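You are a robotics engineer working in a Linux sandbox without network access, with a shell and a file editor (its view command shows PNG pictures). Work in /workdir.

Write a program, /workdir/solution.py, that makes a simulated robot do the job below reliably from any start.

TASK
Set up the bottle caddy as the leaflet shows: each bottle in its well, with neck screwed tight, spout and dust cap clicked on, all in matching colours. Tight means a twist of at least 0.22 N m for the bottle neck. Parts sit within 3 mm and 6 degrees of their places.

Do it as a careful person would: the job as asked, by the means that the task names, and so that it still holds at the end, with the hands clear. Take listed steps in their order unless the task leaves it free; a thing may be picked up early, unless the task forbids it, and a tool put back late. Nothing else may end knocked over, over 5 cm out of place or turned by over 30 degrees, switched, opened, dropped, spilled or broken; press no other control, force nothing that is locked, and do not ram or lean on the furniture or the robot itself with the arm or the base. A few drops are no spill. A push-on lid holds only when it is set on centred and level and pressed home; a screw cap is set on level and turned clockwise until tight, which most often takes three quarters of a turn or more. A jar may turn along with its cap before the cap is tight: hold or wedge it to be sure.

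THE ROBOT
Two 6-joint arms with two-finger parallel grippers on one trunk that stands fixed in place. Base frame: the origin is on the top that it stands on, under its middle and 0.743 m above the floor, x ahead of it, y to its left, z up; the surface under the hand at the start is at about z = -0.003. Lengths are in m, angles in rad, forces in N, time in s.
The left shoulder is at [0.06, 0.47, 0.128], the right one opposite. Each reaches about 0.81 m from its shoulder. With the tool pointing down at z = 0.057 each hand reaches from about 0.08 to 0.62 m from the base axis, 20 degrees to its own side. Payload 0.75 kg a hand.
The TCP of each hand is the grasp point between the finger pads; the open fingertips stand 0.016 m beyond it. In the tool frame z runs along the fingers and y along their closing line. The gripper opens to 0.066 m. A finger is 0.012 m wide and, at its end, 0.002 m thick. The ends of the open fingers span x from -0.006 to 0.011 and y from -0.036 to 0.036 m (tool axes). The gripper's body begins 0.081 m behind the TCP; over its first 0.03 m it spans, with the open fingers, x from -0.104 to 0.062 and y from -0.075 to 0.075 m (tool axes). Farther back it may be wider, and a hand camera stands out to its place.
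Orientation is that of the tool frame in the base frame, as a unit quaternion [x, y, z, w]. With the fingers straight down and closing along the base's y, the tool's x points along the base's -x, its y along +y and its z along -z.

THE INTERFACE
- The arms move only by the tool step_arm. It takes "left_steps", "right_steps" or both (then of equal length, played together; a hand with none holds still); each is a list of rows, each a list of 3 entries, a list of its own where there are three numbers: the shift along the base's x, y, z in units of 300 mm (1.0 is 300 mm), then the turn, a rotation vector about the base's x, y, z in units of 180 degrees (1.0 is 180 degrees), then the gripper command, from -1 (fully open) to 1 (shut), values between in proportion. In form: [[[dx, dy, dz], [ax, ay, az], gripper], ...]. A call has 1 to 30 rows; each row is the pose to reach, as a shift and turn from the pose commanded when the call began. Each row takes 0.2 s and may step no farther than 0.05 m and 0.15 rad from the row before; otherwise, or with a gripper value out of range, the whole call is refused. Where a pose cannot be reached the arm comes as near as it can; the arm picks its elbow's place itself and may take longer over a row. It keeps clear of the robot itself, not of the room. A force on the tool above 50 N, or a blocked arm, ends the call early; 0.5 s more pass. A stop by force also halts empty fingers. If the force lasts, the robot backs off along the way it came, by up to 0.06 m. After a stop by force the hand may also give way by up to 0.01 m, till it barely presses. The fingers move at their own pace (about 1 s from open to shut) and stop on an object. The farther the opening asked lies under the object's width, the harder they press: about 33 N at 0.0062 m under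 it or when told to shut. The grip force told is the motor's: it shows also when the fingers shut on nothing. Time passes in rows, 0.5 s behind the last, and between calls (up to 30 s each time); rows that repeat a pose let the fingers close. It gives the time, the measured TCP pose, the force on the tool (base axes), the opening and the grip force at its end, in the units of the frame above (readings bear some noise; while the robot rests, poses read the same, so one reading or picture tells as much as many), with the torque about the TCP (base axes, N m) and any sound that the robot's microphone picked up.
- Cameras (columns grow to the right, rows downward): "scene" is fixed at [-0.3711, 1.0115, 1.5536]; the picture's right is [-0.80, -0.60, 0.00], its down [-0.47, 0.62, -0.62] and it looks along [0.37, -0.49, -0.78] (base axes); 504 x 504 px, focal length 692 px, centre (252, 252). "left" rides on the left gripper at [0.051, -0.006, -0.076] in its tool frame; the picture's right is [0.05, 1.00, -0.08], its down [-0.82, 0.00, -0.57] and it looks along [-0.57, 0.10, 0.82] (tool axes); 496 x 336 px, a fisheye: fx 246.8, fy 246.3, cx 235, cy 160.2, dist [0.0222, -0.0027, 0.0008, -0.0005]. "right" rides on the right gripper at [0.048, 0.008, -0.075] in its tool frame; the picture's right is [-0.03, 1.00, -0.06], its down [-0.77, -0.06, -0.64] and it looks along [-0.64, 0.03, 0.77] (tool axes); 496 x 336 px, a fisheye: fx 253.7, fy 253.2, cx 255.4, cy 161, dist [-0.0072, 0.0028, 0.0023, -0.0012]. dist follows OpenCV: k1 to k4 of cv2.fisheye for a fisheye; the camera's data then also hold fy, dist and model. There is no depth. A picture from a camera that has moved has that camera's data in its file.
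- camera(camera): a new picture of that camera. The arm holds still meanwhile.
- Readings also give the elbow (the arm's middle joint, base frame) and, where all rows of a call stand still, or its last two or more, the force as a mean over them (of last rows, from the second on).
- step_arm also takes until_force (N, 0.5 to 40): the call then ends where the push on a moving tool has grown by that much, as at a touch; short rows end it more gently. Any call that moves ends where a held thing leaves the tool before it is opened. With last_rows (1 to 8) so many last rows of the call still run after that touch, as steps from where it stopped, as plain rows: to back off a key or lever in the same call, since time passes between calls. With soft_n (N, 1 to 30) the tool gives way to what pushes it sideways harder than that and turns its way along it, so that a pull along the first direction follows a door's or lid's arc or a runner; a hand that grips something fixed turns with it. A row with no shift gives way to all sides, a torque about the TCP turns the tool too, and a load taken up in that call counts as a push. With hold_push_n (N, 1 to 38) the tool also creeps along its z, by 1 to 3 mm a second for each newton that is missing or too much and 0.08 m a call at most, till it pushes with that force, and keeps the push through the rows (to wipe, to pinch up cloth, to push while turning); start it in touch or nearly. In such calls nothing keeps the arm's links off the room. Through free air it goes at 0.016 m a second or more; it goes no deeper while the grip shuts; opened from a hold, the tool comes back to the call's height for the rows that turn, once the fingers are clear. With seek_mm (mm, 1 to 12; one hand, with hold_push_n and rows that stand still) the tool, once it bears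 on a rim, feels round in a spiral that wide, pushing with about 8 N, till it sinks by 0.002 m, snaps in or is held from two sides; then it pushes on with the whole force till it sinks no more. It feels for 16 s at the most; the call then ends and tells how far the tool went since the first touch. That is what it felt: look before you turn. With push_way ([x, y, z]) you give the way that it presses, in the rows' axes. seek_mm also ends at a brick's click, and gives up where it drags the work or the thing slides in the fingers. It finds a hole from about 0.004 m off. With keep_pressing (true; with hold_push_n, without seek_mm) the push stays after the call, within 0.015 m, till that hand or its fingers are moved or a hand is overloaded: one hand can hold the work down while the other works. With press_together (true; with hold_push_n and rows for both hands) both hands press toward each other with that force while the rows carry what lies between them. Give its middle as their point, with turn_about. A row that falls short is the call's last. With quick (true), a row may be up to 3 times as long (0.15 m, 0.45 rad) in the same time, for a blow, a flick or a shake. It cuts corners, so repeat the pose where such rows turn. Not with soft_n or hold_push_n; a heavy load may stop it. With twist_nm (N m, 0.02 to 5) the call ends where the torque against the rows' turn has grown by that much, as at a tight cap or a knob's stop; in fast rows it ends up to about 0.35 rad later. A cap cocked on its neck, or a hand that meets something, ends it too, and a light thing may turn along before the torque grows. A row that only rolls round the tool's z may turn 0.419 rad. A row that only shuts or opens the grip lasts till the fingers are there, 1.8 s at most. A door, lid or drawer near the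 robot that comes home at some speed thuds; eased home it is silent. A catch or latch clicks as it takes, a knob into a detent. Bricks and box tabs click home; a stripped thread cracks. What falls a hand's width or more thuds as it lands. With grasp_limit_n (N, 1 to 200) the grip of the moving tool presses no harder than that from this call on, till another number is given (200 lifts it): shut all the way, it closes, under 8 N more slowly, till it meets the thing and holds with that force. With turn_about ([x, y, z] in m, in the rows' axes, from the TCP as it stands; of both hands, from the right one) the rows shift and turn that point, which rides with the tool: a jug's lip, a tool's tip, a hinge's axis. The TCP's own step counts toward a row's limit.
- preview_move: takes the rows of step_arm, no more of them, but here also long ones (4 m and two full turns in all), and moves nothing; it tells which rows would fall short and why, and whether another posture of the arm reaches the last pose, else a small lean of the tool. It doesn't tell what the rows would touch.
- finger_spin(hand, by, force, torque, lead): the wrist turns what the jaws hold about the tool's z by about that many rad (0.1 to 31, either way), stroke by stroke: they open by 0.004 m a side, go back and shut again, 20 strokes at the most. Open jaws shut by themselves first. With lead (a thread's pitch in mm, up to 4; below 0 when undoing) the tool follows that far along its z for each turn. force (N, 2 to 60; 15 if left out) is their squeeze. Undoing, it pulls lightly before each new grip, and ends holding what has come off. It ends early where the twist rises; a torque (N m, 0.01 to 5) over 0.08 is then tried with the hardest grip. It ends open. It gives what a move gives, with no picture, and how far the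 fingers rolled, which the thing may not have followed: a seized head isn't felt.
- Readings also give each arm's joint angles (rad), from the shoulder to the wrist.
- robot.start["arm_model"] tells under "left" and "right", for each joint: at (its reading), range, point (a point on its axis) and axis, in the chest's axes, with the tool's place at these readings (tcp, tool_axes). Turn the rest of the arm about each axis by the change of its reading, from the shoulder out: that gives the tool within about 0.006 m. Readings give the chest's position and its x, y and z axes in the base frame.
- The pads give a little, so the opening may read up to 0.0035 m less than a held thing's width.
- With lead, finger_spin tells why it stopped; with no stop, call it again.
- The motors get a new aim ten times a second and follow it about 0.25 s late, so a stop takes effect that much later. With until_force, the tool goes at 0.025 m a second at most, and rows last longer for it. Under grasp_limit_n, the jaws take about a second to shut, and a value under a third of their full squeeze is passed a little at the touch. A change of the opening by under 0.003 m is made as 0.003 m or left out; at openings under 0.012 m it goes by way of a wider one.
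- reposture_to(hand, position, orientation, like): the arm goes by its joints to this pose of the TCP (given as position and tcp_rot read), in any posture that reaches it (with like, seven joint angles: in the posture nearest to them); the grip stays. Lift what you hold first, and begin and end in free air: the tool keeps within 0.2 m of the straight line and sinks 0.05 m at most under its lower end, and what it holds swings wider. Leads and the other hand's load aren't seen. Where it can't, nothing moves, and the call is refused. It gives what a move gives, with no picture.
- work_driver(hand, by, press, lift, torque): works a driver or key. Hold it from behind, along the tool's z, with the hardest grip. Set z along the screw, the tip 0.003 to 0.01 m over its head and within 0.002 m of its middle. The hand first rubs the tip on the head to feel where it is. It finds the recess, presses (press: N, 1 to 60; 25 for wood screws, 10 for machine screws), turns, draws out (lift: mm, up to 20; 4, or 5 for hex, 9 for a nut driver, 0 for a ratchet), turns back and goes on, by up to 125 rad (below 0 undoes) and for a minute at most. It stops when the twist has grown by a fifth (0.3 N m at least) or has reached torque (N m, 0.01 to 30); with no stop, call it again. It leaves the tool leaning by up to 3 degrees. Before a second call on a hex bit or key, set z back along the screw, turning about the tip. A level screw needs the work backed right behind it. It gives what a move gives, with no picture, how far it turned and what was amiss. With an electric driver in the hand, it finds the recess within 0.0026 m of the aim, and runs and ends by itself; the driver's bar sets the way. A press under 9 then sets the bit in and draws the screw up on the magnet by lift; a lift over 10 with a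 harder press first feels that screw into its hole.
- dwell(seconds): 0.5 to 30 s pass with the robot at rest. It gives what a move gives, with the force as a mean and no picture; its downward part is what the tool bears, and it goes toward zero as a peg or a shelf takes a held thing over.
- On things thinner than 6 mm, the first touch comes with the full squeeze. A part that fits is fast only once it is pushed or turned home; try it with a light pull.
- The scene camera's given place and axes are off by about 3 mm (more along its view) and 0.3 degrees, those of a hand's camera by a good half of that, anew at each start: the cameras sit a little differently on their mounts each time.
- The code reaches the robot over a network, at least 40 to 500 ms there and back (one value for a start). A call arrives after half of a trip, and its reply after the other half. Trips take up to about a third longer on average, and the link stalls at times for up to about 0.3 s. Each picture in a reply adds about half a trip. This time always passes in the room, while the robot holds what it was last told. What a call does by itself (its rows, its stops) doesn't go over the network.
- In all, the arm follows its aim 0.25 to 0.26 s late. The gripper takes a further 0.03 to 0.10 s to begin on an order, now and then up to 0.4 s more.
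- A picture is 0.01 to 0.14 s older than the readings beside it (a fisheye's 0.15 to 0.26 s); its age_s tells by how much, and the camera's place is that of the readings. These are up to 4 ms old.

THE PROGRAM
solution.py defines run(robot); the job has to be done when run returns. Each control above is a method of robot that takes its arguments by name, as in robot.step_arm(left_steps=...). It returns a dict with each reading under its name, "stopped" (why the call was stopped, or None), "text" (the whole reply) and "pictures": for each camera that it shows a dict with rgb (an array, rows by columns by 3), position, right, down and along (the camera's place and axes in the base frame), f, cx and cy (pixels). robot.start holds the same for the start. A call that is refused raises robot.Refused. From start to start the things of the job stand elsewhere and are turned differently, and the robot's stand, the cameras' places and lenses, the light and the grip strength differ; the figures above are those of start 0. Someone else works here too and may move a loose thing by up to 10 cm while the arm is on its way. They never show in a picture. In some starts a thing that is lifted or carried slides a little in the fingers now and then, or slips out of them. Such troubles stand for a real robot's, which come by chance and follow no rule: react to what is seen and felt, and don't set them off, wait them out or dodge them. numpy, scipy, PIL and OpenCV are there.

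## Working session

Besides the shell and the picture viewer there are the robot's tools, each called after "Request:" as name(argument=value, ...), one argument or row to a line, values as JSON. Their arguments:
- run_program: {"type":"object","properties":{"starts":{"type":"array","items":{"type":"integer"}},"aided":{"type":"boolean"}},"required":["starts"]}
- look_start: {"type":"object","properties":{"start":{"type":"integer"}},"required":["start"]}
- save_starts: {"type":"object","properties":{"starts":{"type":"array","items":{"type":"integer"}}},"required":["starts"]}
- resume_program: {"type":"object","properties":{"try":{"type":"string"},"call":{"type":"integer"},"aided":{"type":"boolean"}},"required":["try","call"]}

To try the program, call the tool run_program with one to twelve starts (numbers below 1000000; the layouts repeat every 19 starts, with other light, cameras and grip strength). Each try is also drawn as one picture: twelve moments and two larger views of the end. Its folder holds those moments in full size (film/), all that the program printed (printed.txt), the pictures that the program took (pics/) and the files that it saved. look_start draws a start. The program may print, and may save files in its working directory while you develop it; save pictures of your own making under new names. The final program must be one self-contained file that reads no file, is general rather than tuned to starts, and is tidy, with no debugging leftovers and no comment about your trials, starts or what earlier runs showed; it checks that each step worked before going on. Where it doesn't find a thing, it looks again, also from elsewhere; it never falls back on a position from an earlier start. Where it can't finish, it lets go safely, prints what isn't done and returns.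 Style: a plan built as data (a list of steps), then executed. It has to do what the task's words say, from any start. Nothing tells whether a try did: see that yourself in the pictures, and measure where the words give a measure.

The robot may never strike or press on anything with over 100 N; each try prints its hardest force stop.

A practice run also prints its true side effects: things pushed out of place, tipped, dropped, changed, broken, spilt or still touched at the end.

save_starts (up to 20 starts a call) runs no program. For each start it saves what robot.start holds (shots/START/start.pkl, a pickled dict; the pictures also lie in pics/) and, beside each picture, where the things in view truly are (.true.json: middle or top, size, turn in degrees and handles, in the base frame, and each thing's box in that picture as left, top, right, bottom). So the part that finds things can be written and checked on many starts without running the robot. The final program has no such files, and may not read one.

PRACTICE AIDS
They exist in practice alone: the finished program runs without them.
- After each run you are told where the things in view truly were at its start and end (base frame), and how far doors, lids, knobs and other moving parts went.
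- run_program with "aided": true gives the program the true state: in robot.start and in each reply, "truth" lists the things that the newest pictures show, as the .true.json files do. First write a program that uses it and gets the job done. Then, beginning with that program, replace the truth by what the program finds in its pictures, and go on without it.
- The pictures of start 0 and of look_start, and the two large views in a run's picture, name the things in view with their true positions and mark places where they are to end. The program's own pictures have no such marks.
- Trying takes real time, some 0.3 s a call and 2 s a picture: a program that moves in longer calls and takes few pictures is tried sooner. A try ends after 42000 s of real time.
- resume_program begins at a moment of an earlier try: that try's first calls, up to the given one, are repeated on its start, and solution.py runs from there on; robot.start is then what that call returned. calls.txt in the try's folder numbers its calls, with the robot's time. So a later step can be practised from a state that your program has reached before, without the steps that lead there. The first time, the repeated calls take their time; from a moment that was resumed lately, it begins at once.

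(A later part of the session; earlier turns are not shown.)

```bash
cd /workdir && wc -l src/*.py && cat src/00_head.py src/10_geom.py src/15_shapes.py src/20_arm.py
```

```text
   26 src/00_head.py
   82 src/10_geom.py
  189 src/15_shapes.py
  267 src/20_arm.py
   92 src/30_view.py
   94 src/40_calib.py
   88 src/45_sight.py
  107 src/55_parts.py
  222 src/57_room.py
  111 src/60_hands.py
  145 src/65_grips.py
  109 src/70_handling.py
  127 src/80_job.py
   50 src/90_plan.py
 1709 total
"""Sets up the bottle caddy: bottles, necks, spouts, dust caps and the jigger, in the leaflet's order.

The hand cameras first survey the table. Those pictures calibrate the arms and give a model of the
furniture and the parts. Each step of PLAN is then planned in that model, guided by close-up
pictures, and checked before the next one begins.
"""
import itertools
from collections import Counter, namedtuple
from contextlib import suppress
from functools import cached_property

import cv2
import numpy as np
from scipy.optimize import linear_sum_assignment
from scipy.sparse import coo_matrix
from scipy.sparse.csgraph import connected_components, dijkstra
from scipy.spatial import ConvexHull
from scipy.spatial.transform import Rotation

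MM, DEG = 1e-3, np.pi / 180
X, Y, Z = np.eye(3)
COLOURS = ("green", "orange", "red", "yellow")


class Setback(Exception):
    """A step did not work out; it may be tried again."""
# ---------------------------------------------------------------- geometry
# A pose is a 4 x 4 matrix; most functions also take stacks of them.

def length(v):
    return np.linalg.norm(v, axis=-1)


def unit(v):
    v = np.asarray(v, float)
    return v / (length(v)[..., None] + 1e-12)


def dot(a, b):
    return np.sum(a * b, axis=-1)


def heading(angle):
    return np.stack([np.cos(angle), np.sin(angle), np.zeros(np.shape(angle))], -1)


def pose(rotation, position):
    shape = np.broadcast_shapes(np.shape(rotation)[:-2], np.shape(position)[:-1])
    out = np.zeros(shape + (4, 4))
    out[..., :3, :3], out[..., :3, 3], out[..., 3, 3] = rotation, position, 1
    return out


def shift(vector):
    return pose(np.eye(3), np.asarray(vector, float))


def turn(axis, angle=1.0):
    vector = np.asarray(axis, float) * np.asarray(angle, float)[..., None]
    matrix = Rotation.from_rotvec(vector.reshape(-1, 3)).as_matrix()
    return pose(matrix.reshape(vector.shape + (3,)), np.zeros(3))


def frame(z, y, position):
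    """The pose whose z axis is z and whose y axis is as near to y as can be."""
    z, y = np.broadcast_arrays(unit(z), y)
    x = unit(np.cross(y, z))
    return pose(np.stack([x, np.cross(z, x), z], -1), position)


def inverse(a):
    back = np.swapaxes(a[..., :3, :3], -1, -2)
    return pose(back, -(back @ a[..., :3, 3:])[..., 0])


def carry(a, points):
    """Points given in the frame a, in the frame that a is given in."""
    return points @ np.swapaxes(a[..., :3, :3], -1, -2) + (a[..., None, :3, 3] if np.ndim(points) > 1 else a[..., :3, 3])


def nudged(a, step):
    """The pose a, shifted and turned along its own axes by a 6-vector."""
    return a @ shift(step[..., :3]) @ turn(step[..., 3:])


def gap(a, b):
    """Shift and rotation vector, in base axes, that lead from pose b to pose a."""
    spin = a[..., :3, :3] @ np.swapaxes(b[..., :3, :3], -1, -2)
    return a[..., :3, 3] - b[..., :3, 3], Rotation.from_matrix(spin).as_rotvec()


def between(a, b, count):
    """Poses along the straight way from a to b, both included."""
    move, spin = gap(b, a)
    share = np.linspace(0, 1, count)
    return pose(turn(spin, share)[:, :3, :3] @ a[:3, :3], a[:3, 3] + share[:, None] * move)


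def solve(residuals, start, spread, scales, noise):
    """Robust Gauss-Newton. Each unknown has a prior of 0 +- spread; residuals gives one row a measurement."""
    x = np.array(start, float)
    for scale in scales:
        miss = residuals(x)
        weight = 1 / (1 + dot(miss, miss) / scale ** 2)[:, None] / noise
        slope = np.stack([((residuals(x + d) - miss) * weight).ravel() / 1e-6 for d in np.eye(len(x)) * 1e-6], 1)
        normal = slope.T @ slope + np.diag(1 / np.square(spread))
        x -= np.linalg.solve(normal, slope.T @ (miss * weight).ravel() + x / np.square(spread))
    return x
# ---------------------------------------------------------------- shapes
# A shape is a set of convex pieces, in mm at the nominal size. A piece runs between two level sections;
# a section is a rounded rectangle: x, y, z of its middle, the straight half sides a, b and the radius r.

COMPASS = heading(np.arange(24) * 15 * DEG)
FINE_COMPASS, MID_COMPASS = heading((np.arange(73) + [[0], [0.5]]) * 5 * DEG)


def section(z, r=0, a=0, b=0, x=0, y=0):
    return [x, y, z, a, b, r]


def lathe(*profile, x=0):
    """The pieces of a round thing, from pairs of height and radius."""
    return [[section(*low, x=x), section(*high, x=x)] for low, high in zip(profile, profile[1:]) if high[0] > low[0]]


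def block(a, b, low, high, r=0, x=0, y=0):
    return [[section(z, r, a - r, b - r, x, y) for z in (low, high)]]


def breadth(sections, ways):
    """How far each section stands out along each level direction."""
    return sections[..., :2] @ ways[:, :2].T + sections[..., 3:5] @ np.abs(ways[:, :2]).T + sections[..., 5:]


def rim(sections, ways):
    """The point of each section that stands out farthest along its direction."""
    return sections[..., :3] + sections[..., 3:] * np.sign(ways) + sections[..., 5:] * ways


def spaced(corners, step):
    """Evenly spaced points along a line through the corners, each with the line's direction."""
    run = np.append(0, np.cumsum(length(np.diff(corners, axis=0))))
    count = max(1, round(run[-1] / step))
    marks = (np.arange(count)[:, None] + [0.5, 0.4, 0.6]) * run[-1] / count
    points = np.stack([np.interp(marks, run, column) for column in np.transpose(corners)], -1)
    return np.hstack([points[:, 0], unit(points[:, 2] - points[:, 1])])


def entry(planes, eye, rays, grown=0.0):
    """How far each ray runs till it enters each convex piece; infinite where it misses."""
    height, rate = planes[..., :3] @ eye + planes[..., 3] - grown, planes[..., :3] @ rays.T + 1e-12
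    reach = -height[..., None] / rate
    near, far = np.where(rate < 0, reach, 0).max(1), np.where(rate > 0, reach, np.inf).min(1)
    return np.where(near < far, near, np.inf)


class Shape:
    """Coloured and plain pieces, and the creases that show besides their outlines."""

    def __init__(self, coloured=(), plain=(), creases=(), step=3.0):
        self.pieces, self.step = np.array([*coloured, *plain], float) * MM, step * MM
        self.folds = np.reshape(creases, (-1, 6)) * MM
        self.coloured = np.arange(len(self.pieces)) < len(coloured)
        low, high = self.pieces[:, 0], self.pieces[:, 1]
        flare = (breadth(high, COMPASS) - breadth(low, COMPASS)) / (high - low)[:, 2:3]
        walls = np.dstack([COMPASS - flare[..., None] * Z, flare * low[:, 2:3] - breadth(low, COMPASS)])
        ends = [[[0, 0, -1, bottom], [0, 0, 1, -top]] for bottom, top in self.pieces[:, :, 2]]
        self.planes = np.hstack([walls / length(walls[..., :3])[..., None], ends])
        sections = np.unique(self.pieces.reshape(-1, 6), axis=0)
        rings = [spaced(rim(ring, MID_COMPASS), self.step) for ring in [*sections, *self.folds]]
        self.rings, self.creases = np.vstack(rings), sum(len(ring) for ring in rings[len(sections):])
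        self.slant = 1 / np.hypot(1, np.abs(flare).max(1))
        self.points = np.vstack([rim(ring, MID_COMPASS[4::9]) for ring in sections])
        self.height, self.radius = sections[:, 2].max(), breadth(sections, COMPASS).max()

    def distance(self, points):
        low, high, z = self.pieces[:, 0], self.pieces[:, 1], points[:, 2:]
        level = low + (high - low) * np.clip((z - low[:, 2]) / (high - low)[:, 2], 0, 1)[..., None]
        out = np.abs(points[:, None, :2] - level[..., :2]) - level[..., 3:5]
        aside = (length(out.clip(0)) + out.max(-1).clip(None, 0) - level[..., 5]) * self.slant
        over = np.maximum(low[:, 2] - z, z - high[:, 2])
        return (np.hypot(aside.clip(0), over.clip(0)) + np.maximum(aside, over).clip(None, 0)).min(1)

    def edges(self, eye):
        """Points and directions on all lines that may be edges as seen from the eye; the creases come last."""
        low, high = self.pieces[:, 0], self.pieces[:, 1]
        level = low + (high - low) * (eye[2] - low[:, 2:3]) / (high - low)[:, 2:3]
        piece, k = np.nonzero(np.diff(breadth(level, FINE_COMPASS) > FINE_COMPASS @ eye))
        return np.vstack([spaced(ends, self.step) for ends in rim(self.pieces[piece], MID_COMPASS[k, None])] + [self.rings])


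WELLS, RING, WELL_FLOOR, WELL_RIM = -150 + 78 * np.arange(4), 156, 18.2, 42.3  # along the caddy, and heights
PEGS = (-79.5, -26.5, 26.5, 79.5)
LABELS = [piece for side in (-23.85, 23.85)
          for piece in block(0.1, 21.15, 9, 79.7, x=side) + block(21.15, 0.1, 9, 79.7, y=side)]
SHAPES = {
    "bottle": Shape(LABELS, block(23.85, 23.85, 0, 86.8) + [[section(86.8, 0, 23.85, 23.85), section(93, 0, 19.5, 19.5)]]
                    + lathe((93, 18.9), (106.4, 18.9)), [section(106.4, 17.65)], 4),
    "neck": Shape(lathe((0, 23.55), (16.4, 23.65), (16.4, 22.9), (35, 11.35), (46.1, 11.05)), [], [section(46.1, 8.2)]),
    "spout": Shape(lathe((0, 7.1), (1, 7.95), (11.6, 7.95), (11.6, 11.8), (22.2, 11.8), (24, 8)),
                   lathe((24, 4.95), (38, 4.8), (53.6, 3.15)), [section(22.2, 11.8), section(53.6, 2.3)], 2),
    "cap": Shape(lathe((0, 8.3), (30.5, 7.45), (33.8, 6.25)), [], [section(33.8, 6.25), section(0, 8.3), section(0, 5.7)], 2),
    "jigger": Shape(lathe((0, 17.9), (34, 7.4), (86, 20.8)), [], [section(86, 20.4)]),
    "caddy": Shape([], block(195, 44.5, 2.2, 16.2, 9) + [[section(16.2, 9, 186, 35.5), section(WELL_FLOOR, 7.5, 186, 35.5)]]
                   + [block(33, 33, WELL_FLOOR, WELL_RIM, x=x)[0] for x in WELLS] + lathe((WELL_FLOOR, 22.6), (29, 22.6), x=RING),
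                   [section(WELL_RIM, 0, 33, 33, x) for x in WELLS] + [section(29, r, x=RING) for r in (19.1, 22.6)], 6),
    **{kind: Shape([], block(104, 24.6, 0, 13.5, 6) + [lathe((13.5, r), (top, r), x=x)[0] for x in PEGS],
                   [section(top, 0.7 * r, x=x) for x in PEGS] + [section(13.5, 6, 98, 18.6)], 7)
       for kind, r, top in (("peg rack", 2.6, 28), ("socket rack", 12.3, 21))},
}

# How high each part's foot ends over the caddy's floor, and how deep it then sits in or on what takes it, in mm.
Seat = namedtuple("Seat", "height depth")
SEATS = {"bottle": Seat(0, 24.3), "neck": Seat(95, 11.4), "spout": Seat(129, 12.3), "cap": Seat(152.3, 30.7), "jigger": Seat(0, 11)}


def stacked(*kinds):
    """These parts, fitted together, as one shape."""
    pieces = np.vstack([SHAPES[kind].pieces / MM + section(SEATS[kind].height) for kind in kinds])
    coloured = np.concatenate([SHAPES[kind].coloured for kind in kinds])
    return Shape(pieces[coloured], pieces[~coloured], SHAPES[kinds[-1]].folds / MM + section(SEATS[kinds[-1]].height))


def squashed(shape, share):
    """A round, coloured shape, pressed oval along y by this share of its width."""
    oval = np.diag([1, 1, 1, 1, 1, 1 - share]) + 1.9 * share * np.outer(np.eye(6)[5], np.eye(6)[3])
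    return Shape(shape.pieces / MM @ oval, [], shape.folds / MM @ oval, 2)


BASES = {"neck": SHAPES["bottle"], "spout": stacked("bottle", "neck"), "cap": stacked("bottle", "neck", "spout")}


class Thing:
    """A shape at a pose. A part has its foot at the origin and its axis along z."""

    def __init__(self, kind, colour, place, size=1.0, shape=None):
        self.kind, self.colour, self.pose, self.size, self.shape = kind, colour, place, size, shape or SHAPES[kind]

    def __str__(self):
        return f"{self.colour} {self.kind}"

    def at(self, place):
        return Thing(self.kind, self.colour, place, self.size, self.shape)

    def local(self, points):
        return carry(inverse(self.pose), points) / self.size

    def world(self, points):
        return carry(self.pose, points * self.size)

    @property
    def height(self):
        return self.shape.height * self.size

    @property
    def axis(self):
        return self.pose[:3, 2]

    @property
    def centre(self):
        return self.pose[:3, 3] + self.axis * self.height / 2

    @property
    def reach(self):
        return np.hypot(self.shape.radius * self.size, self.height / 2)

    @property
    def bottom(self):
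        return self.world(self.shape.rings[:, :3])[:, 2].min()

    def spheres(self):
        """Spheres (x, y, z, radius) that roughly fill a part."""
        radius = min(self.shape.radius, self.shape.height / 2)
        heights = np.linspace(0.7 * radius, self.shape.height - radius, 4)
        return np.column_stack([self.world(np.outer(heights, Z)), np.full(4, radius * self.size)])

    def entry(self, eye, rays, grown=0.0):
        return entry(self.shape.planes, self.local(eye), rays @ self.pose[:3, :3], grown) * self.size


def clearances(points, radii, things, far=0.04):
    """The least gap between each set of spheres and each thing; big spheres keep a margin of their own."""
    count, radii = points.shape[-2], np.broadcast_to(1.15 * radii, points.shape[:-1]).ravel()
    flat, gaps = points.reshape(-1, 3), np.full((len(things), len(radii) // count), far)
    least, most = np.ascontiguousarray([flat.T - radii - far, flat.T + radii + far])
    for thing, own in zip(things, gaps):
        corners = thing.world(thing.shape.points)
        near = np.flatnonzero(least[2] < corners[:, 2].max())
        for k in (1, 0):
            near = near[(least[k, near] < corners[:, k].max()) & (most[k, near] > corners[:, k].min())]
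        if len(near):
            np.minimum.at(own, near // count, thing.shape.distance(thing.local(flat[near])) * thing.size - radii[near])
    return gaps.T.reshape(points.shape[:-2] + (len(things),))


def clearance(points, radii, things, far=0.04):
    return clearances(points, radii, things, far).min(-1)
# ---------------------------------------------------------------- arms

UPPER_ARM, FOREARM, HAND = np.array([0.05955, 0.0, 0.3]), 0.3, 0.19974
FULL_OPENING = 0.066
JOINT_PLAY = np.array([2.7, 10.8, 6.0, 2.0, 2.4, 3.3]) * 1e-3  # how far friction lets a joint trail its aim
JOINT_DROOP = np.array([0.0, 2.6, 2.1, 17.0, 13.0, 0.0]) * 1e-3  # rad for each N m of the arm's own weight
JOINT_LOW = np.array([-2.6, -1.7, 0.38, -2.95, 0.2, -2.98])
JOINT_HIGH = np.array([2.6, 1.19, 3.0, 2.95, 2.16, 2.98])

# The arm's bulk as spheres (x, y, z, radius), in the frames of its links; a finger's from its inner face.
UPPER_BULK = np.array([[0, 0, 170, 35], [0, 0, 230, 35], [10, 0, 290, 45], [60, 0, 300, 52]]) * MM
FORE_BULK = np.array([[0, 0, z, 40] for z in (60, 110, 160, 210, 255)]) * MM
HAND_BULK = np.array([[x, y, -93, 18] for x in (-10, 10) for y in (-60, -30, 0, 30, 60)] + [
    [-14, 0, -115, 36], [-92, 0, -115, 34], [-58, 0, -125, 28], [52, 0, -86, 23], [35, 0, -112, 22],
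    [0, 0, -150, 38], [0, 0, -195, 42]]) * MM
FINGER_BULK = np.array([[x, 1 + 0.23 * up, 16 - up, 1.2 + 0.21 * up] for up in (1.5, 5, 10, 17, 27, 40, 57, 76)
                        for x in (-1 - 0.22 * up, 8 + 0.13 * up)] + [[x, 37, -63, 15] for x in (-10, 14)]) * MM


def hand_bulk(opening):
    finger = FINGER_BULK + [0, opening / 2, 0, 0]
    return np.vstack([HAND_BULK, finger, finger * [1, -1, 1, 1]])


class Link:
    """The connection to the robot, with its newest readings."""

    def __init__(self, robot):
        self.robot, self.reading = robot, robot.start

    def __call__(self, control, **arguments):
        try:
            reply = getattr(self.robot, control)(**arguments)
        except self.robot.Refused as refusal:
            raise Setback(f"{control} was refused: {refusal}") from refusal
        if "left_position" in reply:
            self.reading = reply
        return reply


class Arm:
    """One arm. Joint angles and poses are the true ones: the readings plus the calibrated offsets."""

    def __init__(self, link, side):
        self.link, self.side, self.sign = link, side, 1 if side == "left" else -1
        self.shoulder = np.add(link.reading["chest position"], link.reading["arm_model"][side]["point"][1]).round(3)
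        self.offset, self.footing = np.zeros(6), np.zeros(3)  # errors of the joint readings and the shoulder's place
        self.opening, self.shunned = FULL_OPENING, []  # shunned are the tool poses at which something went wrong
        self.load, self.hold = None, None  # the part in the hand, and its pose in the tool frame
        self.told_mount = inverse(self.read_pose()) @ camera_pose(link.reading["pictures"][side])
        self.mount, self.balance = self.told_mount, np.ones(3, np.float32)
        self.meant = self.aim = self.joints  # where the arm is to be, and what the motors were told for that
        self.lead, self.trim = np.zeros((2, 6))  # what the aim holds against friction, and against errors seen

    def start_anew(self):
        """Commands the arm to stay where it is, so that the motors' aim is known exactly from here on."""
        self.meant, self.lead, self.trim = self.joints, np.zeros(6), np.zeros(6)
        self.aim = self.aim_for(self.meant)
        told = shift(-self.footing) @ self.tool(self.aim)
        with suppress(Setback):
            self.link("reposture_to", hand=self.side, position=told[:3, 3].tolist(), like=self.read("joint angles").tolist(),
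                      orientation=Rotation.from_matrix(told[:3, :3]).as_quat().tolist())

    def read(self, name):
        return np.array(self.link.reading[f"{self.side}_{name}"])

    def read_pose(self):
        return pose(Rotation.from_quat(self.read("tcp_rot")).as_matrix(), self.read("position"))

    def read_joints(self):
        told = np.delete(self.read("joint angles"), 2) * [-self.sign, 1, 1, -self.sign, 1, -self.sign]
        solved = self.joints_for(shift(self.footing) @ self.read_pose())
        return (told + solved) / 2 if np.abs(told - solved).max() < 0.02 else told

    @property
    def joints(self):
        return self.read_joints() + self.offset

    @property
    def pose(self):
        return self.tool(self.joints)

    @property
    def width(self):
        return float(self.read("gripper_width"))

    @property
    def twist(self):
        """The torque against a clockwise turn of the tool, in N m."""
        return -self.read("moment") @ self.read_pose()[:3, 2]

    def links(self, q):
        """Poses of the upper arm, forearm, wrist and tool."""
        upper = shift(self.shoulder + self.footing) @ turn(Z, q[..., 0]) @ turn(Y, q[..., 1])
        fore = upper @ shift(UPPER_ARM) @ turn(Y, q[..., 2])
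        wrist = fore @ shift(Z * FOREARM) @ turn(Z, q[..., 3]) @ turn(Y, q[..., 4])
        return upper, fore, wrist, wrist @ turn(Z, q[..., 5]) @ shift(Z * HAND)

    def tool(self, q):
        return self.links(q)[3]

    def bulk(self, q, opening, *loads):
        """Middles and radii of the spheres that fill the arm, the hand and what it holds."""
        upper, fore, _, tool = self.links(q)
        parts = [(upper, UPPER_BULK), (fore, FORE_BULK), (tool, np.vstack([hand_bulk(opening), *loads]))]
        return (np.concatenate([carry(link, spheres[:, :3]) for link, spheres in parts], -2),
                np.concatenate([spheres[:, 3] for _, spheres in parts]))

    def joints_for(self, tool):
        """Elbow-up joint angles; out of reach the elbow is straight, which lies beyond its limit."""
        wrist = tool[..., :3, 3] - HAND * tool[..., :3, 2] - self.shoulder - self.footing
        span, upper = length(wrist), length(UPPER_ARM)
        waist = np.arctan2(wrist[..., 1], wrist[..., 0])
        slope = np.arctan2(length(wrist[..., :2]), wrist[..., 2])
        rise = np.arccos(np.clip((upper ** 2 + span ** 2 - FOREARM ** 2) / (2 * upper * span), -1, 1))
        fore = slope + np.arccos(np.clip((FOREARM ** 2 + span ** 2 - upper ** 2) / (2 * FOREARM * span), -1, 1))
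        lean = slope - rise - np.arctan2(UPPER_ARM[0], UPPER_ARM[2])
        m = turn(Y, -fore) @ turn(Z, -waist) @ tool
        return np.stack([waist, lean, fore - lean, np.arctan2(m[..., 1, 2], m[..., 0, 2]),
                         np.arccos(np.clip(m[..., 2, 2], -1, 1)), np.arctan2(m[..., 2, 1], -m[..., 2, 0])], -1)

    def within_reach(self, tool):
        """The pose, drawn toward the shoulder as far as the arm's length demands."""
        wrist = tool[..., :3, 3] - HAND * tool[..., :3, 2] - self.shoulder - self.footing
        return shift(unit(wrist) * (0.6005 - length(wrist)).clip(None, 0)[..., None]) @ tool

    def leeway(self, q):
        """How far, in rad, the joints are from their limits, the wrist from the waist and the hand from the forearm."""
        out = FOREARM * np.sin(q[..., 1] + q[..., 2]) + UPPER_ARM[2] * np.sin(q[..., 1]) + UPPER_ARM[0] * np.cos(q[..., 1])
        fold = np.arccos(-0.73 * np.sin(q[..., 4]) * np.cos(q[..., 5]) - 0.68 * np.cos(q[..., 4]))
        return np.min([(q - JOINT_LOW).min(-1), (JOINT_HIGH - q).min(-1), 4 * (out - 0.1), fold - 0.55], 0)

    def route(self, start, goal, room, margin=15 * MM):
        """A path of joint angles to the goal on which room(q) keeps the margin, or as much as its ends have."""
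        ends, rng = np.array([start, goal]), np.random.default_rng(0)
        cramped, lever = room(ends) - 2 * MM, np.array([0.5, 0.5, 0.4, 0.2, 0.2, 0.1])

        def passable(a, b):
            way = np.linspace(a, b, 3 + int(length((b - a) * lever) / 0.02))
            wanted = (cramped + 0.15 * (length((way[:, None] - ends) * lever) - 0.02).clip(0)).min(1)
            return (room(way) > np.minimum(margin, wanted)).all()

        if passable(*ends):
            return ends[1:]
        lifted = [self.joints_for(shift(Z * lift) @ self.tool(ends)) for lift in (0.04, 0.08, 0.13, 0.2)]
        random = np.linspace(*ends, 240) + rng.normal([0, -0.15, -0.1, 0, 0, 0], 0.25, (240, 6)) * rng.uniform(0.4, 2, (240, 1))
        nodes = np.vstack([*lifted, random])
        nodes = np.vstack([ends, nodes[(self.leeway(nodes) > 0) & (room(nodes) > 1.5 * margin)]])
        cost, checked = length((nodes[:, None] - nodes) * lever) + 0.05, set()
        for _ in range(900):
            before = dijkstra(cost, indices=1, return_predecessors=True)[1]
            way = [0]
            while way[-1] not in (1, -9999):
                way.append(before[way[-1]])
            if way[-1] != 1:
                break
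            for a, b in set(zip(way, way[1:])) - checked:
                if not passable(nodes[a], nodes[b]):
                    cost[a, b] = cost[b, a] = 0
                    cost[[a, b]] *= 1.01
                    break
                checked.add((a, b))
            else:
                return nodes[way[1:]]
        raise Setback(f"the {self.side} arm has no free way")

    def jacobian(self, q, tip):
        """How a point of the tool frame shifts and turns with each joint."""
        return np.hstack(gap(self.tool(q + np.eye(6) * 1e-6) @ shift(tip), self.tool(q) @ shift(tip))).T / 1e-6

    def aim_for(self, q):
        """The aim that holds the arm's weight at these joint angles."""
        upper, fore, _, tool = self.links(q[..., None, :] + np.eye(7, 6) * 1e-6)
        energy = 7.8 * upper[..., 2, :] @ [0.02, 0, 0.2, 1] + 7.4 * fore[..., 2, :] @ [0, 0, 0.17, 1]
        energy += 7.8 * tool[..., 2, :] @ [0, 0, -0.13, 1]
        return q - self.offset + self.trim + JOINT_DROOP * (energy[..., :6] - energy[..., 6:]) / 1e-6

    def send(self, aims, **options):
        """Runs the motors through these aims, one row each."""
        for first in range(0, len(aims), 25):
            batch = np.array(aims[first:first + 25])
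            moves, spins = gap(self.tool(batch), self.tool(self.aim))
            grip = float(np.clip(1 - 2 * self.opening / FULL_OPENING, -1, 1))
            rows = [[(m / 0.3).tolist(), (s / np.pi).tolist(), grip] for m, s in zip(moves, spins)]
            reply = self.link("step_arm", **{f"{self.side}_steps": rows}, **options)
            self.aim = batch[-1]
            if reply["stopped"] or "out of reach" in reply["text"]:
                self.start_anew()
                raise Setback(f"the {self.side} arm did not get there: {reply['stopped'] or 'out of reach'}")
        return reply

    def glide(self, path, pace=1.0, free=True, **options):
        """Follows a path of joint angles, easing in and out, with each aim ahead by the joint's play."""
        path = np.vstack([self.meant, path])
        path = np.vstack([np.linspace(a, b, 2 + int(np.abs(b - a).max() / 0.05))[:-1]
                          for a, b in zip(path, path[1:])] + [path[-1]])
        tools = self.tool(path)
        moves, spins = gap(tools[1:], tools[:-1])
        rows = np.max([length(moves) / 0.036, length(spins) / 0.115, np.abs(np.diff(path, axis=0)).max(1) / 0.18], 0)
        way = np.append(0, np.cumsum(rows + 1e-9))
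        for count in itertools.count(2):
            k = np.arange(count)
            speed = np.minimum(pace, np.minimum(0.35 * (k + 1), 0.04 * 2.2 ** np.minimum(k[::-1], 9)))
            if speed.sum() >= way[-1]:
                break
        marks = np.append(0, np.cumsum(speed)) / speed.sum() * way[-1]
        stops = np.stack([np.interp(marks, way, column) for column in path.T], 1)
        aims = self.aim_for(stops[1:])
        for aim, step in zip(aims, np.diff(stops, axis=0)):
            self.lead = np.clip(self.lead + 4 * step, -JOINT_PLAY, JOINT_PLAY)
            aim += self.lead
        self.meant = path[-1]
        self.send([*aims, aims[-1]], **options)
        if free:
            self.trim += 0.4 * (self.meant - self.joints)
        note("        glide", count, (gap(self.pose, tools[-1])[0] / MM).round(1), ((self.joints - path[-1]) * 1e3).round(1))

    def line(self, goal, pace=0.5, free=True):
        """Takes the tool straight to a pose; free tells that it will touch nothing."""
        path = self.joints_for(between(self.tool(self.meant), self.within_reach(goal), 9))
        if self.leeway(path[1:]).min() < min(-0.1, self.leeway(path[0])) or np.abs(np.diff(path, axis=0)).max() > 0.5:
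            raise Setback(f"the {self.side} arm cannot go straight to a pose")
        self.glide(path[1:], pace, free)

    def settle(self, goal, tip=np.zeros(3)):
        """Goes to a nearby pose, then works off what is left at the tip with the joints that have least play."""
        goal, ease, weight = self.within_reach(goal), np.array([0.4, 0.2, 0.4, 1, 1, 0]), np.array([1, 1, 0.45])
        self.line(goal, 0.3)
        for _ in range(3):
            miss = (carry(goal, tip) - carry(self.pose, tip)).clip(-2.5 * MM, 2.5 * MM) * weight
            if length(miss) < 0.9 * MM:
                break
            rates = self.jacobian(self.joints, tip)[:3] * ease * weight[:, None]
            step = 0.8 * ease * (rates.T @ np.linalg.solve(rates @ rates.T + 1e-3 * np.eye(3), miss))
            self.trim += step
            self.send([self.aim + step])
        note("        settle", _, ((carry(goal, tip) - carry(self.pose, tip)) / MM).round(1))

    def lower(self, goal):
        """Lowers the tool to a pose in short steps, till something bears it. Returns how far above the pose that is."""
        above = (self.pose - goal)[2, 3]
        for left in np.arange(0, (self.tool(self.meant) - goal)[2, 3] - MM, 4 * MM)[::-1]:
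            self.line(shift(Z * left) @ goal, 0.15, free=False)
            before, above = above, (self.pose - goal)[2, 3]
            note("      lower", left / MM, ((self.pose - goal)[:3, 3] / MM).round(1), self.read("force"))
            if above > left + 4 * MM and above > before - 1.5 * MM:
                break
        return above

    def push_till_snap(self):
        """Bears down harder and harder, keeping the tool over the same spot. Returns whether something snapped in."""
        start, snapped = self.tool(self.meant), False
        for _ in range(25):
            sunk = (start - self.pose)[2, 3]
            if snapped or sunk > 14 * MM or length(self.read("force")) > 40:
                break
            step = self.joints_for(shift(-Z * (sunk + 3.5 * MM)) @ start) - self.joints
            snapped = "snap" in self.send([self.aim + step])["text"]
            note("      push", ((self.pose - start)[:3, 3] / MM).round(1), self.read("force"))
        self.send(np.linspace(self.aim, self.aim_for(self.joints), 4))
        self.meant, self.lead = self.joints, np.zeros(6)
        return snapped

    def grip(self, opening, **options):
        """Moves the fingers, with the joints at ease."""
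        self.opening, lead, self.lead = opening, self.lead, np.zeros(6)
        self.send([self.aim - lead] * (6 if opening else 10), **options)
```

```bash
cd /workdir && cat src/60_hands.py src/65_grips.py
```

```text
# ---------------------------------------------------------------- moving and looking

# Hand poses for the left arm, mirrored for the right one: x, y, z, yaw and pitch in degrees.
HOME = (0.36, 0.40, 0.28, 0, 0)
SURVEY = [(0.43, 0.27, 0.31, 70, 40), (0.38, 0.26, 0.31, 85, 20), (0.33, 0.38, 0.28, 110, -20), (0.12, 0.07, 0.29, 0, 10),
          (0.15, 0.11, 0.30, 0, -20), (0.18, 0.08, 0.24, 10, -20), (0.48, 0.15, 0.25, 0, -20), (0.14, 0.19, 0.28, -150, 40),
          (0.23, 0.15, 0.32, -150, 40), (0.48, 0.08, 0.28, -170, 40), (0.48, 0.18, 0.27, -140, 40),
          (0.48, 0.32, 0.29, -180, 40), (0.45, 0.46, 0.31, -90, 30), (0.43, 0.10, 0.24, -70, -30), (0.39, 0.36, 0.26, -40, -10)]

# The space in which a loose part may stand, and what the arms keep out of till they have seen the room.
CLUTTER = fixture("clutter", block(900, 900, -100, 120))
UNSEEN = [CLUTTER, fixture("wall", block(900, 100, 0, 900, y=-650)), fixture("counter", block(900, 200, 0, 225, y=760)),
          fixture("leaflet", block(10, 330, 0, 340), shift([0.43, 0.03, 0]) @ turn(Y, 30 * DEG)), POLE]


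def stance(arm, x, y, z, yaw, pitch):
    return shift([x, y * arm.sign, z]) @ turn(Z, yaw * arm.sign * DEG) @ turn(Y, np.pi + pitch * DEG)


class Hands:
    """Both arms, and the model of the room that they move in. One arm works while the other waits at HOME."""

    def __init__(self, robot):
        self.link = Link(robot)
        self.arms = [Arm(self.link, "left"), Arm(self.link, "right")]
        self.room, self.busy = None, self.arms[1]
        for arm in self.arms:
            arm.start_anew()

    def space(self, arm, *more):
        """A function that tells how much room the arm and its load have at any joint angles."""
        things = [self.room.table, *self.room.others(arm.load), *more] if self.room else UNSEEN
        loads = [arm.load.at(arm.hold).spheres()] if arm.load else []
        return lambda q: clearance(*arm.bulk(q, max(arm.width, arm.opening), *loads), things)

    def aloft(self, arm, q):
        """Joint angles near these at which the arm is above all loose parts."""
        lifts, swings = np.meshgrid(np.arange(0, 0.26, 0.02), np.arange(0, 0.8, 0.05))
        tries = arm.joints_for(arm.within_reach(shift(lifts[..., None] * Z) @ arm.tool(q))) - swings[..., None] * np.eye(6)[1]
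        cost = lifts + 0.6 * swings + 9 * (0.02 - self.space(arm, CLUTTER)(tries)).clip(0) + 9 * (arm.leeway(tries) < 0)
        return tries.reshape(-1, 6)[cost.argmin()]

    def travel(self, arm, tool):
        """Takes the arm up, and over the loose parts to above a pose."""
        goal = arm.joints_for(arm.within_reach(tool))
        if self.busy is not arm:
            self.travel(self.busy, stance(self.busy, *HOME))
            self.busy = arm
        start = self.aloft(arm, arm.meant)
        arm.glide([*arm.route(arm.meant, start, self.space(arm)),
                   *arm.route(start, self.aloft(arm, goal), self.space(arm, CLUTTER))])

    def reach(self, arm, tool):
        arm.glide(arm.route(arm.meant, arm.joints_for(arm.within_reach(tool)), self.space(arm)))

    def look(self, arm):
        view = View(arm, self.link("camera", camera=arm.side)["pictures"][arm.side])
        if arm.load:
            arm.load.pose = view.tool @ arm.hold
        return view

    def survey(self):
        """Looks over the whole table, and makes or renews the model of it."""
        views = []
        for arm, place in itertools.product(self.arms, SURVEY + [HOME]):
            arm.opening = arm.opening if arm.load else FULL_OPENING
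            self.travel(arm, stance(arm, *place))
            views.append(self.look(arm))
        note(setattr(self, "overview", views))
        if self.room:
            self.room.renew(views)
        else:
            self.room = Room(self.arms, views)

    def look_round(self, point, others):
        """Views of a point from up to three sides."""
        sides = turn(Z, np.arange(0, 360, 20) * DEG)[:, None] @ turn(Y, np.array([160, 180, 200, 225]) * DEG)
        tools, options, views = shift(point) @ sides.reshape(-1, 4, 4) @ shift([0.035, 0, -0.18]), [], []
        for arm in (arm for arm in self.arms if not arm.load):
            arm.opening, q = FULL_OPENING, arm.joints_for(tools)
            for tool in tools[(arm.leeway(q) > 0.03) & (self.space(arm, CLUTTER)(q) > 0.02)]:
                eye = carry(tool, arm.mount[:3, 3])
                hidden = any(thing.entry(eye, unit(point - eye)[None]).min() < length(point - eye) - 0.02 for thing in others)
                options.append((arm, tool, eye, hidden))

        def worth(arm, _, eye, hidden):
            return min([0.14] + [length(eye - view.eye) for view in views]) - 0.03 * (arm is not self.busy) - hidden

        for _ in range(min(3, len(options))):
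            arm, tool, *_ = max(options, key=lambda option: worth(*option))
            self.travel(arm, tool)
            views.append(self.look(arm))
        return views

    def locate(self, part):
        """Looks for the part round where it was last known to be. Returns the views."""
        over_caddy = self.room.caddy.entry(part.centre, -Z[None]).min() < np.inf
        point = np.append(part.centre[:2], min(part.centre[2], self.room.seat(part)[2, 3] if over_caddy else 0.03))
        views = self.look_round(point, self.room.others(part))
        self.room.relocate(part, views)
        return views

    def come_over(self, arm, tool):
        """Takes the arm to above a pose, and makes sure from there that nothing has been moved."""
        self.travel(arm, tool)
        for part in self.room.missing(self.look(arm)):
            before = part.centre
            self.locate(part)
            if part in self.room.lost or length(part.centre - before) > 8 * MM:
                raise Setback(f"the {part} has been moved")
            self.travel(arm, tool)
# ---------------------------------------------------------------- choosing grips

# How the fingers meet a part: the height on its axis, where that point lies along the tool's x and z, and the
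# part's width there (all mm); the squeeze in N; and how unsuited some leans of the tool are at the part's seat.
# A lean is the angle between tool and part in degrees, above 0 where the camera is on the side of the part's top.
Grip = namedtuple("Grip", "height x z width squeeze leans")
ANY_LEAN, STEEP = {-90: 14, -45: 4, 0: 0, 45: 0.5, 60: 2, 90: 9}, {-45: 30, -15: 2, 0: 0, 15: 2, 30: 7, 60: 30}
CARRYING = {"bottle": Grip(70, 3, 6, 47.7, 200, {-90: 9, -45: 2.5, 0: 0, 45: 2.5, 90: 9}),
            "neck": Grip(9, 2, 10, 48, 200, {-90: 20, -45: 3, -5: 0, 5: 1, 20: 30, 50: 30, 65: 12, 90: 20}),
            "spout": Grip(17.5, 3, 8, 23.6, 200, ANY_LEAN),
            "cap": Grip(20, 3, 11.5, 15.9, 7, ANY_LEAN),
            "jigger": Grip(84, 3, 6, 41, 15, {-90: 20, -45: 4, -10: 0, 5: 1, 30: 6, 90: 20})}
FASTENING = {"neck": Grip(11, 1, 10, 48, 200, {-30: 30, 0: 0, 30: 30}),
             "spout": Grip(30, 3, 13, 8, 10, STEEP),  # round the tube, with the fingertips over the collar
             "cap": Grip(39, 3, 16, 0, 10, STEEP)}  # shut, just over its top
LEANS = np.arange(-135, 136, 7.5)
Choice = namedtuple("Choice", "cost arm place tool opening")  # tool is given in the frame of the part at its place
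RELAY_COST, TOO_AWKWARD = 5.0, 40.0


def holds_on(arm):
    return arm.load and arm.width > 0.55 * CARRYING[arm.load.kind].width * MM


def levelled(part):
    """A round part's pose, turned about its axis so that its y axis is level."""
    if part.kind == "bottle" or abs(part.axis[2]) > 0.98:
        return part.pose
    return frame(part.axis, np.cross(Z, part.axis), part.pose[:3, 3])


def awkwardness(arm, tools, opening, things, rise):
    """How near the arm comes to its limits and to things at each tool pose, behind it and above it."""
    cost = np.full(tools.shape[:-2], np.inf)
    able = (tools[..., 2, 2] < 0.05) & (np.abs(tools[..., 2, 1]) < 0.3)
    able[able] = arm.leeway(arm.joints_for(tools[able])) > 0
    tools = tools[able]
    ways = np.stack([tools, tools @ shift(-Z * rise / 2), tools @ shift(-Z * rise),
                     shift(Z * rise / 2) @ tools, shift(Z * rise) @ tools], 1)
    q = arm.joints_for(arm.within_reach(ways))
    short = length((arm.within_reach(ways) - ways)[..., :3, 3]) @ [1 / MM, 0.1 / MM, 0.03 / MM, 0.1 / MM, 0.03 / MM]
    gaps = clearances(*arm.bulk(q, opening), things).min(1)
    gaps += [5 * MM * (thing.kind in ("table", "stand", "peg rack", "socket rack")) for thing in things]
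    cost[able] = (np.exp((0.08 - arm.leeway(q).min(1)).clip(None, 1) / 0.06) + np.exp((5 * MM - gaps) / (3.5 * MM)).sum(-1)
                  + short ** 2 + 6 * np.ptp(q, axis=1).max(-1) ** 2 + (tools[:, 2, 1] / 0.08) ** 2 + 0.1 * q[:, 0, 3] ** 2
                  + 6 * (0.75 - q[:, 0, 2]).clip(0))
    for shunned in arm.shunned:
        cost[able] += 4 * np.exp(-np.square((tools - shunned) * [2, 2, 2, 10]).sum((1, 2)))
    return cost


class Approach:
    """The ways for a hand to meet a part."""

    def __init__(self, room, arms, part, grip):
        self.room, self.arms, self.part, self.grip = room, arms, part, grip
        self.things, self.opening = [room.table, *room.others(part)], min(FULL_OPENING, (grip.width * part.size + 13) * MM)
        self.spins = turn(Z, np.arange(0, 360, 90 if part.kind == "bottle" else 15) * DEG)
        self.holds = shift(np.array([grip.x, 0, grip.z]) * MM) @ turn(Y, np.pi - LEANS * DEG) @ shift(-Z * grip.height * MM * part.size)

    def costs(self, arm, places, holds, rise=0.06):
        """The cost of each place of the part, hold (its pose in the tool frame) and turn about its axis."""
        tools = np.asarray(places)[:, None, None] @ self.spins @ inverse(holds)[:, None]
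        return awkwardness(arm, tools, self.opening, self.things, rise)

    def fitting(self, arm, holds, rise=None):
        leans = np.arctan2(holds[:, 0, 2], -holds[:, 2, 2]) / DEG
        unsuited = np.interp(leans, *zip(*self.grip.leans.items()))
        return self.costs(arm, [self.room.seat(self.part)], holds, rise or (SEATS[self.part.kind].depth + 15) * MM) + unsuited[:, None]

    def best(self, arm, places, holds, costs):
        place, hold, spin = np.unravel_index(costs.argmin(), costs.shape)
        return Choice(costs.min(), arm, places[place], self.spins[spin] @ inverse(holds[hold]), self.opening)

    def cheapest(self, choices):
        choice = min(choices, key=lambda choice: choice.cost)
        note("    choice", self.part, [round(float(c.cost), 1) for c in choices], choice.arm.side, round(np.arctan2(choice.tool[2, 0], -choice.tool[2, 2]) / DEG))
        if choice.cost > TOO_AWKWARD:
            raise Setback(f"there is no room to handle the {self.part}")
        return choice

    def pressing(self):
        seat = [self.room.seat(self.part)]
        return self.cheapest([self.best(arm, seat, self.holds, self.fitting(arm, self.holds, 0.035)) for arm in self.arms])

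    def turning(self):
        """Where a hand is to begin its clockwise strokes, and through what angle they can go."""
        seat, found = [self.room.seat(self.part)], []
        for arm in self.arms:
            costs = self.fitting(arm, self.holds, 0.005)
            roll = arm.joints_for(seat[0] @ self.spins @ inverse(self.holds)[:, None])[..., 5]
            worst = np.maximum(costs, self.fitting(arm, self.holds, 0.05))
            for steps in range(1, 16):
                worst = np.maximum(worst, np.where(np.roll(roll, steps, -1) > roll, np.roll(costs, steps, -1), np.inf))
                found.append((self.best(arm, seat, self.holds, worst + 50 / steps), steps * 15 * DEG))
        choice, arc = min(found, key=lambda pair: pair[0].cost)
        return self.cheapest([choice]), arc


class Transfer(Approach):
    """The ways to get a part to its seat: in one grip, or setting it down on the table and taking it anew."""

    def __init__(self, room, arms, part):
        super().__init__(room, arms, part, CARRYING[part.kind])

    @cached_property
    def relays(self):
        """Free places on the table, with the cost of going on from each."""
        spots, grid = [], self.room.on_table(np.mgrid[0.05:0.55:0.02, -0.5:0.5:0.02, 0:1].reshape(3, -1).T)
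        free = clearance(grid[:, None] + np.outer([0.01, 0.1], Z), np.zeros(2), self.things[1:], 0.09) - self.part.reach / 2
        for _ in range(14):
            spots.append(grid[(free - 0.06 * np.abs(grid[:, 1])).argmax()])
            free[length(grid - spots[-1]) < 0.08] = -1
        tilt = 90 if self.part.axis[2] < -0.7 else RESTS[self.part.kind][0]
        yaws = range(0, 360, 30) if tilt else range(0, 90, 30 if self.part.kind == "bottle" else 90)
        places = [resting(self.part, tilt, yaw * DEG, spot).pose for spot in spots for yaw in yaws]
        handling = np.array([self.costs(arm, places, self.holds).min(-1) for arm in self.arms])
        onward = (handling + [self.fitting(arm, self.holds).min(-1) for arm in self.arms]).min((0, 2))
        again = (handling + (handling + onward[:, None]).min(1, keepdims=True)).min((0, 2)) + RELAY_COST
        return places, np.minimum(onward, again) + RELAY_COST

    def relaying(self, arm, holds):
        return self.costs(arm, self.relays[0], holds) + self.relays[1][:, None, None]

    def takings(self, way):
        """Each arm's best way to take the part, if it is then to go on in this way."""
        here = [levelled(self.part)]
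        return [self.best(arm, here, self.holds, self.costs(arm, here, self.holds) + way(arm, self.holds).min((0, 2))[:, None])
                for arm in self.arms]

    def taking(self):
        choices = self.takings(self.fitting)
        if min(choice.cost for choice in choices) > 1.6 * RELAY_COST:
            choices += self.takings(self.relaying)
        return self.cheapest(choices)

    def setting_down(self, arm):
        return self.cheapest([self.best(arm, self.relays[0], arm.hold[None], self.relaying(arm, arm.hold[None]))])

    def leaving(self, arm):
        """Where the arm is to put the part as it now holds it."""
        choice = self.best(arm, [self.room.seat(self.part)], arm.hold[None], self.fitting(arm, arm.hold[None]))
        if choice.cost < 1.6 * RELAY_COST:
            return choice
        return self.cheapest([choice, self.best(arm, self.relays[0], arm.hold[None], self.relaying(arm, arm.hold[None]))])
```

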